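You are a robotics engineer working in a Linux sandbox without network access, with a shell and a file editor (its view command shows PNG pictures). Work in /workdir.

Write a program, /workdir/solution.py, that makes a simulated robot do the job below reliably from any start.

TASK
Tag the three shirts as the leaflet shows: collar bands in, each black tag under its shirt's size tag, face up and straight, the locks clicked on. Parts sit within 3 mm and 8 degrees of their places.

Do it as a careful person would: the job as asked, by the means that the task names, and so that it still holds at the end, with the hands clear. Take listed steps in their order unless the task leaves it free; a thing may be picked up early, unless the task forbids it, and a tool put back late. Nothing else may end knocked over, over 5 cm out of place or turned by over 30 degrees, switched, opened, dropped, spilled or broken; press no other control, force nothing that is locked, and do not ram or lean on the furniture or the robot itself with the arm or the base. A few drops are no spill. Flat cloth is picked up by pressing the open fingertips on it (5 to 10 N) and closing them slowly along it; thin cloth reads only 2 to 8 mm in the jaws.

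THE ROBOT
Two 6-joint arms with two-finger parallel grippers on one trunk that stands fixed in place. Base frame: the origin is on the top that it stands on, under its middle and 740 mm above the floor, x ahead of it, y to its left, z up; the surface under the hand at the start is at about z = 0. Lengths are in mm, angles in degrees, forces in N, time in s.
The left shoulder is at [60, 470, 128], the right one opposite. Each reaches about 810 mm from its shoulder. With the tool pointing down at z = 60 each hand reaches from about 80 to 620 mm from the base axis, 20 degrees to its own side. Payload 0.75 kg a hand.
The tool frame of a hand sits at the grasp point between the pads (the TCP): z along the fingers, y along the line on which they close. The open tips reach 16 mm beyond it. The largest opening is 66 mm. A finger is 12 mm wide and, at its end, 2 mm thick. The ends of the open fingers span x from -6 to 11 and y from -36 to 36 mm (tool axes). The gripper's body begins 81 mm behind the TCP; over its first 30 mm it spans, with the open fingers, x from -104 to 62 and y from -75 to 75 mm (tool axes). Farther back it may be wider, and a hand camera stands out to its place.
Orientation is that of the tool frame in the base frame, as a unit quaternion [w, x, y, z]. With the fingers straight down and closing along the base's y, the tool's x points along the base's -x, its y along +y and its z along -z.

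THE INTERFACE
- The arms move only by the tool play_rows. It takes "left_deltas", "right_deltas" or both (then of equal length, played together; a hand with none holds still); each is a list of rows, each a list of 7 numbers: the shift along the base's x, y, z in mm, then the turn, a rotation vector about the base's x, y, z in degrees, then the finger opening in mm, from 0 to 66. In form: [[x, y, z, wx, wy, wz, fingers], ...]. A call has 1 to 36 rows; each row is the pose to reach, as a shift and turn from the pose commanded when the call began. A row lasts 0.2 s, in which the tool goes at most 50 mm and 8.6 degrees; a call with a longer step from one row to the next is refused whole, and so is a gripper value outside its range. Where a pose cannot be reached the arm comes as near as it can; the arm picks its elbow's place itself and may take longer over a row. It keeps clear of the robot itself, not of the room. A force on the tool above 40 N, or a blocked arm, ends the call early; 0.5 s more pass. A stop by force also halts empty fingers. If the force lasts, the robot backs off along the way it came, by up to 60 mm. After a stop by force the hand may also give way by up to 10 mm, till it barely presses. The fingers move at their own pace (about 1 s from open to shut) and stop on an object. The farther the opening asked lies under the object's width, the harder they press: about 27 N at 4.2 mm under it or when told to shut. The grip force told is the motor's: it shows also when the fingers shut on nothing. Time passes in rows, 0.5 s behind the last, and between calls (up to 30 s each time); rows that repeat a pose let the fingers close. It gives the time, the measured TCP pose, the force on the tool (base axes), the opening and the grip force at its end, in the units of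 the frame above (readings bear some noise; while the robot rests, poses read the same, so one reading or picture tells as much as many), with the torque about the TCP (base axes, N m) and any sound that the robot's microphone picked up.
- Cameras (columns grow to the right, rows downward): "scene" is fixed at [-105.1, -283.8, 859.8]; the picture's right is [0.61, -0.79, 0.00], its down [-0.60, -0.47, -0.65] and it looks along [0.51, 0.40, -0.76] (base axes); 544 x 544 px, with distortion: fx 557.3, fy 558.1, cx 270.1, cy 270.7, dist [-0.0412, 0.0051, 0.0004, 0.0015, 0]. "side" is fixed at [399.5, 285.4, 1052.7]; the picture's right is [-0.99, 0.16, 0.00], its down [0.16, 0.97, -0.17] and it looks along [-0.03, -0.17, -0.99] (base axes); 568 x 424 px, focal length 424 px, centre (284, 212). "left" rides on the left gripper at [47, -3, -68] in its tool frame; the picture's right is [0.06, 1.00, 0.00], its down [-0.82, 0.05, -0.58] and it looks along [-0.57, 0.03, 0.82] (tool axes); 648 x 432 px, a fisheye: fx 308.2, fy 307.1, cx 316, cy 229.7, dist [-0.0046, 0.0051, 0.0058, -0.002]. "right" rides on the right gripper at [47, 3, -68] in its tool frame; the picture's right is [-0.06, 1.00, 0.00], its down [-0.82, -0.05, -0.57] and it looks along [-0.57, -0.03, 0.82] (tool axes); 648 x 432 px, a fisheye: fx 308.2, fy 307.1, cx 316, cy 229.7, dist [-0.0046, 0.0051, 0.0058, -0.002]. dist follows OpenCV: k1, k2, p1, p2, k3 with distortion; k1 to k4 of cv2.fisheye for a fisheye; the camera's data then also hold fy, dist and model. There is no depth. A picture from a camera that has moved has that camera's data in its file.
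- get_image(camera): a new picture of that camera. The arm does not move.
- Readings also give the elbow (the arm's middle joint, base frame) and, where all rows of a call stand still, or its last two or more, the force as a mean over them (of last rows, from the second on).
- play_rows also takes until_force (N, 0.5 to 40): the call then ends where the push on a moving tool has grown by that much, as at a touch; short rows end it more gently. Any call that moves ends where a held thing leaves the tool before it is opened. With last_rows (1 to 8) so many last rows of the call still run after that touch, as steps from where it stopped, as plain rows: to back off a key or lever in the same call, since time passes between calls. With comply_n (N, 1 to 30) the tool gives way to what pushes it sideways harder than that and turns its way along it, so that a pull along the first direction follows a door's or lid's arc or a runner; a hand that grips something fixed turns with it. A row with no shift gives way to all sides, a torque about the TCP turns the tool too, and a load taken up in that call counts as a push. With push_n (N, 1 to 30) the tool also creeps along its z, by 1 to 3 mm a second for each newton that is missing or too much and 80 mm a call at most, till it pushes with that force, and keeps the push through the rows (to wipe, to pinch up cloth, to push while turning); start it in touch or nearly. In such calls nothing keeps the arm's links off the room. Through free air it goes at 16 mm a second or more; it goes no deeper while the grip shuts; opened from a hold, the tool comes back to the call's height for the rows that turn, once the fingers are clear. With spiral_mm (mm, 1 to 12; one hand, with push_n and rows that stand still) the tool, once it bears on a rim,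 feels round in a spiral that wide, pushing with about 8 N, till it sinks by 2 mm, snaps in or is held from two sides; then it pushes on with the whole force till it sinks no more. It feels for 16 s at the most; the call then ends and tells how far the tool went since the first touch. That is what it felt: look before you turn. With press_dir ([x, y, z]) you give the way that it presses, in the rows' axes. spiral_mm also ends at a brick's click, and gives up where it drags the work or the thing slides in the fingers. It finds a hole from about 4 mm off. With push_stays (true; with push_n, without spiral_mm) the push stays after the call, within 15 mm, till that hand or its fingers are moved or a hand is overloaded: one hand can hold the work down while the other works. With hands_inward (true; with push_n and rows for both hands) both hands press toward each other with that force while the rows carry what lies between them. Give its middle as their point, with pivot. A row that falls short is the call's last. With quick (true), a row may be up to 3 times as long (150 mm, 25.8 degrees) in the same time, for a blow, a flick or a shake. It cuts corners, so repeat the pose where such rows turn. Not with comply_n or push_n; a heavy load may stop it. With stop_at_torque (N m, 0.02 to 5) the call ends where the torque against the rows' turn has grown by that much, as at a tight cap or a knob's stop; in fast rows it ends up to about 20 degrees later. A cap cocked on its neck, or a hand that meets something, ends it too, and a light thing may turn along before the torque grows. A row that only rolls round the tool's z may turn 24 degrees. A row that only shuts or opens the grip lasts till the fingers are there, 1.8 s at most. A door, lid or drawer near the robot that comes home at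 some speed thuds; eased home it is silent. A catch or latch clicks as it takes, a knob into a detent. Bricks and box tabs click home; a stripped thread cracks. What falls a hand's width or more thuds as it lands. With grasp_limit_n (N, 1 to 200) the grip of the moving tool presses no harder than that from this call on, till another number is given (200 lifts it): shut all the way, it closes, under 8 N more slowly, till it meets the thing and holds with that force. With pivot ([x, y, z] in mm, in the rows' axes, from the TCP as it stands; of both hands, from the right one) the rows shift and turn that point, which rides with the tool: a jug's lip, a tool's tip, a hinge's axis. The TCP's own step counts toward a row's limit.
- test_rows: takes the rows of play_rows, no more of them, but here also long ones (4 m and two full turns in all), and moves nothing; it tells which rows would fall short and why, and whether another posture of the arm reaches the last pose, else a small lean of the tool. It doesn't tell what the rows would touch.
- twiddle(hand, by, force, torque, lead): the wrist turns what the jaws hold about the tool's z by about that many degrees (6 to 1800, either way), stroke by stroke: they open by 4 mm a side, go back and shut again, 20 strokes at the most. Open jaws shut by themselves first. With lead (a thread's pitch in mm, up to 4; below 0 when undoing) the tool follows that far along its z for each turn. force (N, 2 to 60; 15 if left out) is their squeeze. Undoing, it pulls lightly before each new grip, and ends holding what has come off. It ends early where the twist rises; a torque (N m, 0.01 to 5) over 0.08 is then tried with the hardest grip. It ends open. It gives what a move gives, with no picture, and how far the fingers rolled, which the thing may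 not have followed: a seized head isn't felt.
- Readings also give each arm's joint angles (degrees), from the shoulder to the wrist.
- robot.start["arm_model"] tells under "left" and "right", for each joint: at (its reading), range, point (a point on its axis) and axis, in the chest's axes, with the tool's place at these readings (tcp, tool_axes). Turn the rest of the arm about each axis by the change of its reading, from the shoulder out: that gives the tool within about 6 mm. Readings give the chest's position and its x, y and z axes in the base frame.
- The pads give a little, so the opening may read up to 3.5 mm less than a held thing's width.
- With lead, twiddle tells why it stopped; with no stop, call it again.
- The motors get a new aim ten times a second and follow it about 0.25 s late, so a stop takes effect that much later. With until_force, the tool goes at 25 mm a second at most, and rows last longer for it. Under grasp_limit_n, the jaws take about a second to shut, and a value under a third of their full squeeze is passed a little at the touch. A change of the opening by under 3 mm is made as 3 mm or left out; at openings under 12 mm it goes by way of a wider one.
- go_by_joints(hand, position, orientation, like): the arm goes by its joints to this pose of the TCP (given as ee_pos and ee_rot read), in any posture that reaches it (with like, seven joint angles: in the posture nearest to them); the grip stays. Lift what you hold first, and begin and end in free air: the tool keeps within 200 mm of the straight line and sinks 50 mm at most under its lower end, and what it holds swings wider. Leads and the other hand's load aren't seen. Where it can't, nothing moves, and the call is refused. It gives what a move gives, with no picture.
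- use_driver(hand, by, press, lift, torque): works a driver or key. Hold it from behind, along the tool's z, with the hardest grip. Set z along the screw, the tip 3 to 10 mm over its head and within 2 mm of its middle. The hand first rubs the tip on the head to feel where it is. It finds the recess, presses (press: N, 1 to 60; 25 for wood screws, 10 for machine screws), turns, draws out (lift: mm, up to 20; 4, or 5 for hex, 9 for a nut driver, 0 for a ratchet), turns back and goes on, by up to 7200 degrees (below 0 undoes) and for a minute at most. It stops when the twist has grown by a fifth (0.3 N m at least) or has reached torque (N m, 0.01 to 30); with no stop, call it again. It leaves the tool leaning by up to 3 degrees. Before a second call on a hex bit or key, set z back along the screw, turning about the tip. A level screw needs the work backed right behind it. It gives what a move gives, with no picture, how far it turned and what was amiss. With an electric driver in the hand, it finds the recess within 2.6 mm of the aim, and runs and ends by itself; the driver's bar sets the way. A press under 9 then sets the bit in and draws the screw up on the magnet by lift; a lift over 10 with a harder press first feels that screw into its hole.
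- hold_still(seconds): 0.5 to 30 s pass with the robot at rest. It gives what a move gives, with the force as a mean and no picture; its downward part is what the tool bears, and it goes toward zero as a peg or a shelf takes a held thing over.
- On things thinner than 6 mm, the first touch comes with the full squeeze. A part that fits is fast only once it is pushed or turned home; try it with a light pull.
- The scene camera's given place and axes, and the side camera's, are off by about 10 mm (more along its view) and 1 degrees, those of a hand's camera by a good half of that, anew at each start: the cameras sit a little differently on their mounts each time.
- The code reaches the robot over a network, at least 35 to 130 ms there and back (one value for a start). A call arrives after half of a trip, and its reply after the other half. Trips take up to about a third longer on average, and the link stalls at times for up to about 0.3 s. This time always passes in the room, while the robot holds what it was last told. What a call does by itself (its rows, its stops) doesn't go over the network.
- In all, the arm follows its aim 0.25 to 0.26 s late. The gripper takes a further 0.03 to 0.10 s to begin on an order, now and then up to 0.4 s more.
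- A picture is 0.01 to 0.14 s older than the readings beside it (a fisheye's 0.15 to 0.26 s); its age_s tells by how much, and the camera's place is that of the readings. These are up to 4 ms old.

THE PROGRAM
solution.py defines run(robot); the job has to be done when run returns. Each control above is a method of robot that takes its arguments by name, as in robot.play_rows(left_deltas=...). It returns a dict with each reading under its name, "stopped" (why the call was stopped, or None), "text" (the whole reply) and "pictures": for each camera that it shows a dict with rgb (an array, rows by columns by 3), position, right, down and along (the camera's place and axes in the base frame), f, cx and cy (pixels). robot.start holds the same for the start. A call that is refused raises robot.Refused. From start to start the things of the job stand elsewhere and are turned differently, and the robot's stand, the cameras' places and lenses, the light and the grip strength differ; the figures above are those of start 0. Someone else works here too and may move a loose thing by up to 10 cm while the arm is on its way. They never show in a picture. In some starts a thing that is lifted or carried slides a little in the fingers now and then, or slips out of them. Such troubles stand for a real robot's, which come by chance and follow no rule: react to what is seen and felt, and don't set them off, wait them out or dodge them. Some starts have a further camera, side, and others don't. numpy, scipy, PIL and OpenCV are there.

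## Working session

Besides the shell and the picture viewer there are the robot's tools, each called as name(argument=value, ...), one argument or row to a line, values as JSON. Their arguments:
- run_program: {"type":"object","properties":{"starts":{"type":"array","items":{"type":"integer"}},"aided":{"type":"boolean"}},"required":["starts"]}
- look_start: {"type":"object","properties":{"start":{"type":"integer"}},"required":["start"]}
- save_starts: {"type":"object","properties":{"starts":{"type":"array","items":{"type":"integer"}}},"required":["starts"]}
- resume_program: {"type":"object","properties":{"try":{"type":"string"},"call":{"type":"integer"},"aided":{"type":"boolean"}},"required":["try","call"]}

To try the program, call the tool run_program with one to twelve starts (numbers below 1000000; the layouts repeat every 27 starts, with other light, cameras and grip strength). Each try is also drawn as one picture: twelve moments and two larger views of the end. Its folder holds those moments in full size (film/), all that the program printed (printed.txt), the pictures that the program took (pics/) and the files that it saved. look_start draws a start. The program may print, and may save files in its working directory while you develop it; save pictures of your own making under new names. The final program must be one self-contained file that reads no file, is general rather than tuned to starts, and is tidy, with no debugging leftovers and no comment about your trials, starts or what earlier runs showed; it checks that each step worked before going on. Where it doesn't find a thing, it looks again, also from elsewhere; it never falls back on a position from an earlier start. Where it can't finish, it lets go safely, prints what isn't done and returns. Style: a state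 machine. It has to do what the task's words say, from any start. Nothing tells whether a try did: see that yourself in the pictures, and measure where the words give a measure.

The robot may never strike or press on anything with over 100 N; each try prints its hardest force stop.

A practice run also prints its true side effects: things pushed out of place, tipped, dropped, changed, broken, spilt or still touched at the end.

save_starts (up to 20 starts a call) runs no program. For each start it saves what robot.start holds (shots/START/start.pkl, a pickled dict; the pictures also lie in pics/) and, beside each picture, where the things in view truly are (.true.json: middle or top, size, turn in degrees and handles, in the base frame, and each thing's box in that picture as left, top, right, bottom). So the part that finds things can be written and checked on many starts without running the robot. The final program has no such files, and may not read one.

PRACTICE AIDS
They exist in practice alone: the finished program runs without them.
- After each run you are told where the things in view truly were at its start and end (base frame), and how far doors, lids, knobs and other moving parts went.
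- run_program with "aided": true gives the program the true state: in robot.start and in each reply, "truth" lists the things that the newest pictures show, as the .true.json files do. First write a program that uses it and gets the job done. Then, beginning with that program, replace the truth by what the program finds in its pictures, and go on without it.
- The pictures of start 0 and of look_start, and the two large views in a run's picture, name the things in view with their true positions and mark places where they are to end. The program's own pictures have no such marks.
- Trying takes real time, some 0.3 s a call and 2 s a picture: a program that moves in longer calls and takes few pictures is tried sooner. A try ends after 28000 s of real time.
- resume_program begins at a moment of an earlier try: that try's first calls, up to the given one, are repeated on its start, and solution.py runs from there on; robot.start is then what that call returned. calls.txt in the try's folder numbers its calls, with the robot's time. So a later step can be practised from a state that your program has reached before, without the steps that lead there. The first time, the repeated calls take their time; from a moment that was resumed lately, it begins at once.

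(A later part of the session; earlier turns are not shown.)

```bash
cd /workdir && cat src/e_parts.py
```

```text
# ---------------------------------------------------------------- how the parts are held and where they go

def lattice(xs, ys, zs=(0,)):
    return np.array(list(itertools.product(xs, ys, zs)), float)


class Kind:
    """What the program knows of a kind of part.

    rest, yaws: how it is laid out. heights, tilts: how else it may lie. seat, stopovers: where it goes on a shirt.
    grips, turns, opening, squeeze, gaps: how it is taken, and the finger gaps that show a hold.
    plainly, held_plainly: the outline points, and their share, that a sighting needs. slides: how it may shift in the fingers.
    loose, slide, seated, askew: how far a fit may stray, for it lying, held, in its seat and fallen.
    """
    fingers, stands, middle, drop = np.zeros((0, 3)), (), 0.0, 0.5
    loose, seated, askew = (3, 3, 8, 8, 8, 8), (3, 3, 8, 8, 8, 8), (8, 8, 8, 8, 8, 8)


class Band(Kind):
    """Pinched by its wall, so that it stays round."""
    name, shape, held_shape, seated_shape = "collar band", BAND, BAND, SEATED_BAND
    rest, heights, yaws, turns, width = BAND_HEIGHT, (20, 31, 42, 53), range(-90, 90, 15), (0, 180), 45.0
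    plainly, held_plainly, slide = (50, 0.7), (30, 0.6), (4, 4, 6, 3, 3, 3)
    opening, squeeze, gaps, headroom = 16.0, 5.0, (1.0, 5.0), 12.0
    slides = variations((-6, -3, 0, 3, 6), zs=(-6, -3, 0, 3), leans=range(-30, 31, 6), yaws=range(-30, 31, 6))
    tilts = variations((-3, 0, 3), (-3, 0, 3), rolls=range(-30, 31, 10), leans=range(-30, 31, 10), yaws=(-10, 0, 10))
    hulls = [np.vstack([oval((0, 0, z), *BAND_RADII, 2, BORDER, angle - 10, angle + 30)[0] for z in (0, -BAND_HEIGHT)])
             for angle in range(0, 360, 20)]
    seat = place(COLLAR_AHEAD, 0, 19.5)
    stopovers = [place(x, y, 19.0) for x in (-60, -95) for y in (55, -55)]

    def __init__(self):
        self.grips = []
        for skew, yaw, lean, side in itertools.product((0, 20), (0, 20, -20, 40, -40), (10, 20, 0, -10, -20, -30), (1, -1)):
            normal = side * about_z(math.radians(yaw - side * skew))[:2, 1]
            if not skew or (abs(yaw) < 30 and lean < -15):
                self.grips.append(place(*(BAND_RADII * unit(BAND_RADII * normal)), -6, yaw, lean))

    def sits(self, error):
        return np.linalg.norm(error[:2, 3]) < 2.5 and error[2, 3] < 2.5 and tilt_of(error) < 4 and abs(wrap(yaw_of(error), 180)) < 6


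class Tag(Kind):
    """Held by its long edges, gently; the fingertips need room under them."""
    rest, yaws, turns, width, drop = 14.5, range(-12, 13, 4), (0,), 50.0, 5.0
    plainly, held_plainly = (50, 0.7), (30, 0.6)
    loose, slide, seated = (3, 3, 3, 8, 8, 8), (3, 4, 3, 3, 3, 3), (3, 3, 3, 8, 8, 8)
    opening, squeeze, gaps, headroom = OPEN, 4.0, (52.0, 56.5), 8.0
    slides = variations(range(-15, 16, 3), zs=(-4, -2, 0, 2, 4), leans=range(-32, 33, 4), yaws=(-4, 0, 4))
    tilts = variations(zs=(-4, 0, 4), rolls=(-8, 0, 8), leans=(-8, 0, 8), yaws=(-3, 0, 3))
    fingers = np.vstack([lattice((-5, 0, 5), (-35, -31, -27.5, 27.5, 31, 35)), lattice((-7, 0, 9), (-40, -33, 33, 40), [10]),
                         lattice((-9, 0, 12), (-44, -33, 33, 44), [20]), lattice((-60, 0, 109), (-75, 0, 75), [85])])

    def __init__(self, size):
        self.name = "black tag" if size == "black" else f"size {size} tag"
        self.shape = self.held_shape = self.seated_shape = TAGS[size]
        self.foot = TAG_HEAD - TAG_LENGTH[size]
        self.middle = middle = (self.foot + TAG_HEAD) / 2
        self.hulls = [lattice((TAG_HEAD, self.foot), (-TAG_WIDTH / 2, TAG_WIDTH / 2))]
        self.stands = [lattice((middle - 44, middle + 44), (-60, 60), [-9.5]),  # the rack
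                       lattice((middle - 34, middle + 32), (-12, 12), [-1]),  # its riser
                       lattice((middle + 130, middle + 250), (-150, 150), [250])]  # room left to the leaflet
        self.seat = place(z=2.8 if size == "black" else 3.8)
        self.stopovers = [place(-136 - middle, 0, 2.8)]
        stations = [(middle, 16), (middle, 22), (middle, 27), (middle - 12, 27), (middle - 22, 27)]
        stations += itertools.product((middle - 12, middle + 12, self.foot + 13, TAG_HEAD - 13, self.foot + 9, TAG_HEAD - 9),
                                      (10, 18, 2, 27))
        self.grips = [place(x, 0, -6, 0, lean) for x, lean in stations]

    def face(self, margin):
        """Points all over the tag and so far round it."""
        half = TAG_WIDTH / 2 + margin
        return lattice(np.linspace(self.foot - margin, TAG_HEAD + margin, 16), np.linspace(-half, half, 11))

    def sits(self, error):
        aside = carry(error, [self.middle, 0, 0]) - [self.middle, 0, 0]
        return np.linalg.norm(aside[:2]) < 2.3 and error[2, 3] < 3 and tilt_of(error) < 5


class Lock(Kind):
    """Gripped hard, to be pressed home."""
    name, shape, held_shape, seated_shape = "lock", LOCK, HELD_LOCK, LOCK
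    rest, heights, yaws, turns, width = 19.0, (14, 19, 27, 38, 50), (0,), (0, 20, -20, 40, -40), 25.0
    plainly, held_plainly = (34, 0.75), (8, 0.45)
    loose = askew = (0.5, 0.5, 0.1, 8, 8, 2)
    slide, seated = (1, 2, 0.1, 3, 1, 2), (0.1, 0.1, 0.1, 0.4, 0.4, 3)
    opening, squeeze, gaps, headroom = 34.0, 200.0, (9.0, 14.0), 10.0
    slides = variations(range(-6, 7, 2), zs=range(-6, 7, 2), leans=(-10, 0, 10))
    tilts = variations()
    hulls = [np.vstack([oval((0, 0, z), LOCK_RADIUS, LOCK_RADIUS, 12, BORDER)[0] for z in (0, -LOCK_HEIGHT)])]
    seat = place(z=19.5)
    stopovers = [place(x, y, 13.0) for x in (-60, -100) for y in (-58, 58)]
    grips = [place(0, 0, -9, 0, lean) for lean in (16, 22, 28)]

    def sits(self, error):
        return np.linalg.norm(error[:2, 3]) < 1.5 and error[2, 3] < 5


BANDS, BLACK_TAGS, LOCKS = Band(), Tag("black"), Lock()
SIZE_TAGS = {size: Tag(size) for size in SHIRTS}
STEPS = [dict.fromkeys(SHIRTS, BANDS), dict.fromkeys(SHIRTS, BLACK_TAGS), SIZE_TAGS, dict.fromkeys(SHIRTS, LOCKS)]


class Shirt:
    """A shirt, where it was last seen, the parts in place on it by kind, and whether these may have been disturbed."""
    blocks = [lattice((-163, 87), (-113, 113), [-10.5]), lattice((-151, 74), (-95, 95), [-0.3]),  # board, cloth
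              lattice((-125, 6), (-11, 11), [1.8]), lattice((-1.5, 1.5), (-1.5, 1.5), [PIN_HEIGHT]),  # placket, pin
              lattice((-160, -134), (48, 72), [3]), lattice((-160, -134), (-48, -72), [3]),  # clips
              oval((COLLAR_AHEAD, 0, 18), 29, 37, 24, BORDER)[0]]

    def __init__(self, size):
        self.size, self.shape, self.pose, self.wears, self.disturbed = size, SHIRTS[size], None, {}, False

    def bears(self, pose):
        x, y = (inverse(self.pose) @ pose)[:2, 3]
        return -151 < x < 74 and abs(y) < 95

    def needs(self):
        """The kinds of part that are not yet on it, in the leaflet's order."""
        return [step[self.size] for step in STEPS if step[self.size] not in self.wears]

    def has_caught(self, part):
        """Whether the part lies on its pin or in its collar, however straight."""
        error = (inverse(self.pose @ part.kind.seat) @ part.pose)[:3, 3]
        return part.kind in self.needs() and np.linalg.norm(error[:2]) < 6 and error[2] < 7


class Part:
    """A part, where it was last seen, and whether it has left the place where it was laid out."""

    def __init__(self, kind, pose):
        self.kind, self.pose, self.print = kind, pose, None
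        self.astray = self.clicked = False
        self.slack = 4.0  # by how much a grip on it may be shallower than usual

    @property
    def middle(self):
        return self.pose @ place(self.kind.middle)

    def seen(self, view, fit):
        self.pose = fit.pose
        if isinstance(self.kind, Tag) and (self.print is None or fit.has(70, 0.9)):
            self.print = Print(view, fit.pose, self.kind.foot)


class Leg:
    """One carry by one hand: from where a part lies to its seat on a shirt, or to a stopover there."""

    def __init__(self, hand, grip, turned, shirt, spot, final):
        self.hand, self.grip, self.turned, self.shirt, self.spot, self.final = hand, grip, turned, shirt, spot, final


class Relief:
    """The heights of what is on the table, on a millimetre grid, from blocks given by their corners."""
    STRIDE, STRIDES = 4.0, 45
    NEIGHBOURS = [(i, j) for i in (-1, 0, 1) for j in (-1, 0, 1) if i or j]

    def __init__(self, blocks):
        heights = np.zeros((1800, 1800), np.float32)
        for block in sorted(blocks, key=lambda block: block[:, 2].max()):
            cv2.fillConvexPoly(heights, cv2.convexHull(self.cells(block)), block[:, 2].max())
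        self.heights = cv2.dilate(heights, np.ones((5, 5), np.uint8))

    @staticmethod
    def cells(points):
        return np.clip(np.round(points[..., :2]).astype(np.int32) + 900, 0, 1799)

    def under(self, points):
        cells = self.cells(points)
        return self.heights[cells[..., 1], cells[..., 0]]

    def lift(self, kind, hand):
        """How far above this pose a hand that takes such a part has to stay."""
        points = carry(hand, kind.fingers)
        return np.max(self.under(points) + 1 - points[:, 2], initial=0)

    def way_to_edge(self, kind, pose):
        """The poses through which a tag can be slid, never uphill and wide of obstacles, until one end overhangs."""
        steps, middle = self.STRIDE * np.arange(-self.STRIDES, self.STRIDES + 1), carry(pose, [kind.middle, 0, 0])
        shifts = lattice(steps, steps).reshape(len(steps), len(steps), 3)

        def ground(points):
            return self.under(carry(pose, points) + shifts[:, :, None])

        top, support = ground(kind.face(-4)).max(2), ground(lattice(kind.middle + np.array([-8, 0, 8]), (-8, 0, 8)))
        room = top - np.min([ground(lattice((x - 8, x, x + 8), (-37, -32, -27, 27, 32, 37))).max(2)
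                             for x in (kind.foot + 11, TAG_HEAD - 11)], axis=0)
        reach = np.min([np.linalg.norm((middle + shifts - shoulder)[..., :2], axis=2) for shoulder in SHOULDER.values()], axis=0)
        goals = ((room > 4.5) & (top - support.min(2) < 4) & (np.linalg.norm(shifts, axis=2) > 7)
                 & (160 < reach) & (reach < 640) & (self.under(middle + shifts + [120, 0, 0]) < 100))
        toll = 1 + np.clip(ground(kind.face(8)).max(2) - np.maximum(support.max(2), top.clip(0, middle[2])), 0, 3)
        toll[support.max(2) > middle[2] + 3] = 50
        toll[0] = toll[:, 0] = np.inf
        costs = np.where(goals, 5 * toll, np.inf)
        moves = [np.where(np.roll(top, move, (0, 1)) < top + 0.5, toll * math.hypot(*move), np.inf) for move in self.NEIGHBOURS]
        for _ in range(2 * self.STRIDES):
            options = np.stack([np.roll(costs, move, (0, 1)) + cost for move, cost in zip(self.NEIGHBOURS, moves)], -1)
            costs = np.minimum(costs, options.min(2))
        cell, way = (self.STRIDES, self.STRIDES), []
        while np.isfinite(costs[cell]) and options[cell].min() <= costs[cell] + 1e-3:
            cell = tuple(np.subtract(cell, self.NEIGHBOURS[options[cell].argmin()]))
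            way.append(shifted(pose, *shifts[cell]))
        return way
```

```bash
cd /workdir && cat src/a_base.py src/b_arm.py
```

```text
"""Tags three folded shirts: collar bands, black tags, size tags and locks, in the leaflet's order.

Everything is found with the hand cameras, by fitting outlines of known size to the edges in their
pictures. Poses are 4x4 matrices in the base frame (mm). A hand's pose is that of the point between
its fingertips, with x away from its camera, y along the jaws and z up the fingers.
"""
import collections
import itertools
import math

import cv2
import numpy as np
from scipy.optimize import least_squares, linear_sum_assignment


# ---------------------------------------------------------------- geometry

def turn(vector):
    """Rotation matrix of a rotation vector in radians."""
    return cv2.Rodrigues(np.asarray(vector, float))[0]


def turn_vector(rotation):
    return cv2.Rodrigues(np.ascontiguousarray(rotation))[0].ravel()


def about_y(angle):
    return turn([0, angle, 0])


def about_z(angle):
    return turn([0, 0, angle])


def rigid(position, rotation):
    pose = np.eye(4)
    pose[:3, :3], pose[:3, 3] = rotation, position
    return pose


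def place(x=0.0, y=0.0, z=0.0, yaw=0.0, lean=0.0):
    """A pose turned by yaw, whose downward axis leans forward by lean (degrees)."""
    return rigid([x, y, z], about_z(math.radians(yaw)) @ about_y(-math.radians(lean)))


def shifted(pose, x=0.0, y=0.0, z=0.0):
    return rigid(pose[:3, 3] + [x, y, z], pose[:3, :3])


def at_height(pose, z):
    return shifted(pose, z=z - pose[2, 3])


def variations(xs=(0,), ys=(0,), zs=(0,), rolls=(0,), leans=(0,), yaws=(0,)):
    """Every combination of these shifts (mm) and turns (degrees), as poses."""
    turns = [turn(np.radians([roll, -lean, yaw])) for roll, lean, yaw in itertools.product(rolls, leans, yaws)]
    return np.array([rigid(shift, rotation) for shift in itertools.product(xs, ys, zs) for rotation in turns])


def inverse(pose):
    return rigid(-pose[:3, :3].T @ pose[:3, 3], pose[:3, :3].T)


def carry(pose, points):
    return np.asarray(points, float) @ pose[:3, :3].T + pose[:3, 3]


def yaw_of(pose):
    return math.degrees(math.atan2(-pose[0, 1], pose[1, 1]))


def tilt_of(pose):
    return math.degrees(math.acos(min(1.0, pose[2, 2])))


def levelled(pose):
    return place(*pose[:3, 3], yaw_of(pose))


def wrap(angle, period=360.0):
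    return (angle + period / 2) % period - period / 2


def apart(a, b):
    """Horizontal distance between two poses."""
    return float(np.linalg.norm(a[:2, 3] - b[:2, 3]))


def unit(vectors):
    return vectors / (np.linalg.norm(vectors, axis=-1, keepdims=True) + 1e-12)


def nearest_rotation(matrix):
    u, _, v = np.linalg.svd(matrix)
    return u @ v


def from_quaternion(quaternion):
    w, *axis = quaternion
    return turn(unit(np.array(axis, float)) * 2 * math.atan2(np.linalg.norm(axis), w))


def to_quaternion(rotation):
    vector = turn_vector(rotation)
    half = np.linalg.norm(vector) / 2
    return [math.cos(half), *(unit(vector) * math.sin(half)).tolist()]


class Setback(Exception):
    """A step did not work out; the state machine decides what to try next."""


# ---------------------------------------------------------------- the arms

SHOULDER = {"left": np.array([60.0, 470.0, 128.0]), "right": np.array([60.0, -470.0, 128.0])}
UPPER_ARM, FOREARM, WRIST_TO_TCP = np.array([59.55, 0.0, 300.05]), 300.0, 199.75
TIP_IN_TOOL = rigid([5.0, 0.0, 16.0], np.diag([-1.0, 1.0, -1.0]))
JOINT_LOW = np.radians([-170, -100, 28, -170, 15, -170])
JOINT_HIGH = np.radians([170, 67, 172, 170, 122, 170])
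SAG = np.radians([[0, -0.51, -0.27, 0, 0, 0], [0, -1.81, -0.45, 0, 0, 0]])  # arm drawn in, arm stretched out
FRICTION = np.radians([[0.16, 0.67, 0.46, 0.13, 0.19, 0.14], [0.16, 1.43, 0.24, 0.13, 0.19, 0.14]])
COMPLIANCE = np.radians([0.2, 0.24, 0.12, 0.3, 0.15, 0.0])  # per N m
LEAST_STEP = np.radians([0.04, 0.05, 0.05, 0.08, 0.08, 0.15])
DOWNWARD = np.array([0, 1, 0.5, 0, 0, 0])  # the way the joints turn as the hand sinks
OPEN, REST_ROWS, CRUISE = 66.0, 3, 62.0


def forward(side, joints):
    """The tool pose at these joint angles."""
    upper = about_z(joints[0]) @ about_y(joints[1])
    lower = upper @ about_y(joints[2])
    tool = lower @ about_z(joints[3]) @ about_y(joints[4]) @ about_z(joints[5])
    return rigid(SHOULDER[side] + upper @ UPPER_ARM + lower[:, 2] * FOREARM + tool[:, 2] * WRIST_TO_TCP, tool)


def joints_for(side, tool):
    """Joint angles for a tool pose, elbow up; beyond its reach the arm comes out straight."""
    wrist = tool[:3, 3] - WRIST_TO_TCP * tool[:3, 2] - SHOULDER[side]
    upper, offset = np.linalg.norm(UPPER_ARM), math.atan2(UPPER_ARM[0], UPPER_ARM[2])
    bend = math.acos(np.clip((wrist @ wrist - upper ** 2 - FOREARM ** 2) / (2 * upper * FOREARM), -1, 1))
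    waist = math.atan2(wrist[1], wrist[0])
    shoulder = (math.atan2(math.hypot(wrist[0], wrist[1]), wrist[2]) - offset
                - math.atan2(FOREARM * math.sin(bend), upper + FOREARM * math.cos(bend)))
    rest = (about_z(waist) @ about_y(shoulder + bend + offset)).T @ tool[:3, :3]
    return np.array([waist, shoulder, bend + offset, math.atan2(rest[1, 2], rest[0, 2]),
                     math.acos(np.clip(rest[2, 2], -1, 1)), math.atan2(rest[2, 1], -rest[2, 0])])


class Hand:
    """One arm with its gripper and camera. It learns its joints' friction and its readings' errors."""

    def __init__(self, robot, side):
        self.robot, self.side = robot, side
        self.read(robot.start)
        self.aim = self.tool.copy()
        self.opening, self.heard, self.anchored = OPEN, "", False
        self.trim = np.zeros((2, 6))
        self.offsets = np.zeros(6)
        self.cleared = {}
        self.mount = inverse(self.pose) @ camera_pose(robot.start["pictures"][side])

    def read(self, reply):
        side = self.side
        self.tool = rigid(reply[side + "_ee_pos"], from_quaternion(reply[side + "_ee_rot"]))
        self.joints = joints_for(side, self.tool)
        self.gap = reply[side + "_finger_gap"]
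        self.force = np.array(reply[side + "_contact_force"], float)
        self.reply = reply

    def pose_at(self, joints):
        return forward(self.side, joints + self.offsets) @ TIP_IN_TOOL

    @property
    def pose(self):
        return self.pose_at(self.joints)

    def solve(self, pose):
        return joints_for(self.side, pose @ inverse(TIP_IN_TOOL)) - self.offsets

    def leeway(self, pose):
        """How many degrees the tightest joint has left at this pose."""
        joints = self.solve(pose)
        return math.degrees(min(*(joints - JOINT_LOW), *(JOINT_HIGH - joints)))

    def is_clear(self, pose):
        """Whether the hand keeps off the arm's own foot at this pose, with some room to spare."""
        inward = SHOULDER[self.side][:2] - pose[:2, 3]
        if not 105 < np.linalg.norm(inward) < 200:
            return np.linalg.norm(inward) > 105
        key = pose.round(1).tobytes()
        if key not in self.cleared:
            nearer = shifted(pose, *3 * unit(inward))
            rows = self.rows([self.solve(shifted(nearer, z=100)), self.solve(nearer)])
            self.cleared[key] = "fall short" not in self.robot.test_rows(**rows)["text"]
        return self.cleared[key]

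    def reaches(self, pose, leeway):
        """Whether the hand can come down to this pose with so many degrees left in every joint."""
        return self.leeway(pose) > leeway and self.leeway(shifted(pose, z=35)) > leeway and self.is_clear(pose)

    def rows(self, path):
        aims = [forward(self.side, joints) for joints in path]
        rows = [[*(aim[:3, 3] - self.aim[:3, 3]), *np.degrees(turn_vector(aim[:3, :3] @ self.aim[:3, :3].T)), self.opening]
                for aim in aims]
        return {self.side + "_deltas": np.array(rows).tolist()}

    def play(self, path, **options):
        """Commands the joint angles in path, one row each, with more rows between those that lie far apart."""
        rows = []
        for a, b in zip([joints_for(self.side, self.aim), *path], path):
            step = inverse(forward(self.side, a)) @ forward(self.side, b)
            count = math.ceil(max(np.linalg.norm(step[:3, 3]) / 45, np.linalg.norm(turn_vector(step[:3, :3])) / 0.135, 1))
            rows += [a + (b - a) * k / count for k in range(1, count + 1)]
        for batch in (rows[first:first + 30] for first in range(0, len(rows), 30)):
            self.read(self.robot.play_rows(**self.rows(batch), **options))
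            self.heard += self.reply.get("heard") or ""
            if self.reply["stopped"]:
                self.aim, self.anchored = self.tool.copy(), False
                raise Setback(f"the {self.side} arm was stopped: {self.reply['stopped']}")
            self.aim = forward(self.side, batch[-1])

    def anchor(self, rise):
        """Rises by an absolute command, so that the commanded pose is known exactly."""
        aim = self.within_reach(shifted(self.pose, z=rise))
        aim = forward(self.side, np.clip(self.solve(aim), JOINT_LOW, JOINT_HIGH))
        self.read(self.robot.go_by_joints(hand=self.side, position=aim[:3, 3].tolist(), orientation=to_quaternion(aim[:3, :3]),
                                          like=self.reply[self.side + "_joint angles"]))
        self.aim, self.anchored = aim, True

    def withdraw(self):
        """Rises out of whatever the fingers are among, also after a stop."""
        if not self.anchored:
            self.play([self.solve(self.within_reach(shifted(self.pose, z=rise))) for rise in (4, 8, 14, 20, 26, 26)])
            self.anchor(15)
        if self.pose[2, 3] < CRUISE + 10:
            self.move(self.within_reach(at_height(self.pose, CRUISE + 15)), 10)

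    def lead(self, joints, heading):
        """How far the commands must lie ahead of these joint angles, for weight and for friction."""
        tool = forward(self.side, joints)
        wrist = tool[:3, 3] - WRIST_TO_TCP * tool[:3, 2] - SHOULDER[self.side]
        stretch = (math.hypot(wrist[0], wrist[1]) - 200) / 400
        blend = np.array([1 - stretch, stretch])
        return blend @ SAG + self.trim[0] + heading * (blend @ FRICTION + self.trim[1])

    def follow(self, waypoints, touching=False, push=0.0):
        """Goes through joint angles, leading each joint by its friction, eases off, and learns from where it ends.

        push: how hard the fingertips press down on the way (N).
        """
        path, last, heading = [], self.joints, DOWNWARD * (push > 0)
        for joints in waypoints:
            moving = np.abs(joints - last) > LEAST_STEP
            heading = np.where(moving, np.sign(joints - last), heading)
            path = path or [last + self.lead(last, 0.7 * heading)]
            last = np.where(moving, joints, last)
            path.append(last + self.lead(last, heading))
        path = [joints + push * self.loading() for joints in path]
        self.play(path + path[-1:] * REST_ROWS + [last + self.lead(last, 0)] * REST_ROWS)
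        if np.linalg.norm(self.tool[:3, 3] - forward(self.side, last)[:3, 3]) > 25:
            self.anchored = False
            raise Setback(f"the {self.side} arm did not get where it was sent")
        if not touching:
            miss = np.clip(last - self.joints, -0.008, 0.008) * (heading != 0)
            self.trim = 0.95 * self.trim + np.array([0.2 * miss, 0.1 * miss * heading])

    def move(self, goal, step=35.0, touching=False, push=0.0):
        """A direct move that bends round the shoulder, in rows of about step mm."""
        if self.leeway(goal) < -4:
            raise Setback(f"the {self.side} arm cannot reach {np.round(goal[:3, 3])}")
        start, shoulder = self.pose, SHOULDER[self.side]
        ends = np.array([(math.atan2(y, x), math.hypot(x, y), z) for x, y, z in (start[:3, 3] - shoulder, goal[:3, 3] - shoulder)])
        sweep, yaw = np.degrees(self.solve(goal) - self.joints), wrap(yaw_of(goal) - yaw_of(start))
        yaw += 360 * round((sweep[0] - sweep[5] - yaw) / 360)
        rest = turn_vector(start[:3, :3].T @ about_z(-math.radians(yaw)) @ goal[:3, :3])
        count = math.ceil(max(np.linalg.norm((goal - start)[:3, 3]) / step, math.hypot(yaw, np.degrees(np.linalg.norm(rest))) / 7, 1))
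        poses = []
        for share in np.arange(1, count + 1) / count:
            bearing, radius, z = ends[0] + share * (ends[1] - ends[0])
            poses.append(rigid(shoulder + about_z(bearing) @ [radius, 0, z],
                               about_z(math.radians(yaw * share)) @ start[:3, :3] @ turn(rest * share)))
        self.follow([np.clip(self.solve(pose), JOINT_LOW - 0.07, JOINT_HIGH + 0.07) for pose in poses], touching, push)

    def slopes(self):
        """How far the fingertips move for each joint, in mm per radian."""
        return np.array([(self.pose_at(self.joints + 1e-3 * axis) - self.pose)[:3, 3] for axis in np.eye(6)]).T * 1e3

    def loading(self):
        """How far the commands must lie ahead of the joints for each newton that the fingertips press down."""
        return -COMPLIANCE * self.slopes()[2] / 1000

    def nudge(self, shift):
        """A turn of joints that shifts the fingertips a little: by the wrist, which sticks least, and for height the shoulder."""
        used, change = [3, 4, 1][:len(shift)], np.zeros(6)
        change[used] = np.linalg.solve(self.slopes()[:len(shift), used], shift)
        return change

    def settle(self, goal, within=1.0, step=8.0):
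        """Moves, and corrects until the readings put the fingertips within so many mm of the goal."""
        self.move(goal, step)
        gain = 1.0
        for _ in range(5):
            before, miss = self.pose, (goal - self.pose)[:3, 3]
            level = abs(miss[2]) < 1.5 * within
            if level and np.linalg.norm(miss[:2]) < within:
                return
            self.follow([self.joints + gain * self.nudge(miss[:2] if level else miss)])
            gain = gain + 0.5 if np.linalg.norm((self.pose - before)[:3, 3]) < 0.35 else 1.0
        note("unsettled", (goal - self.pose)[:3, 3])

    def bear_down(self, spot, forces, done):
        """Presses straight down with one force after the other until done(), rubbing round the spot in small circles."""
        joints, loading = self.joints, self.loading()
        circle = [self.nudge(radius * about_z(k * math.pi / 4)[:2, 0]) for k, radius in enumerate([0] + [1.5] * 9 + [0, 0])]
        for force in forces:
            if done():
                break
            joints = joints + 0.6 * self.nudge((spot - self.pose)[:2, 3])
            loaded = joints + self.lead(joints, DOWNWARD) + loading * force
            self.play([loaded + aside for aside in circle])
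            note("bear", force, (self.pose - spot)[:3, 3], self.force, self.heard)
        self.follow([self.joints])
        return done()

    def lower(self, depth):
        """Sinks slowly onto something, by the shoulder and the wrist alone."""
        change = self.nudge([0, 0, -depth])
        self.follow([self.joints + change * share for share in np.linspace(0, 1, math.ceil(depth / 1.5) + 1)[1:]], touching=True)

    def travel(self, goal, hanging=0.0):
        """Goes up until clear of everything on the table, with what hangs below the fingers; across; down to the goal."""
        height = CRUISE + hanging
        if apart(self.pose, goal) > 30:
            if self.pose[2, 3] < height - 5:
                self.move(self.within_reach(at_height(self.pose, height)), 15)
            if goal[2, 3] < height - 5:
                self.move(self.within_reach(at_height(goal, height)))
        self.move(goal, 35 if goal[2, 3] >= height - 5 else 15)

    def within_reach(self, pose):
        """This pose, drawn toward the shoulder if it lies too far out."""
        inward = 4 * unit(SHOULDER[self.side][:2] - pose[:2, 3])
        while self.solve(pose)[2] < JOINT_LOW[2] and apart(pose, place(*SHOULDER[self.side])) > 200:
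            pose = shifted(pose, *inward)
        return pose

    def grip(self, opening, limit=200.0):
        if opening != self.opening:
            self.opening = opening
            self.play([joints_for(self.side, self.aim)] * 3, grasp_limit_n=limit)

    def release(self):
        """Lets go and rises; the fingers open only a little at first, so that they wedge nowhere."""
        self.grip(min(OPEN, max(self.gap + 8, 12.0)))
        self.withdraw()
        self.grip(OPEN)

    def picture(self):
        return dict(self.robot.get_image(camera=self.side)["pictures"][self.side], joints=self.joints, gap=self.gap)

    def view(self, picture):
        pose = self.pose_at(picture["joints"])
        return View(picture, pose @ self.mount, pose, picture["gap"])

    def look(self):
        return self.view(self.picture())
```

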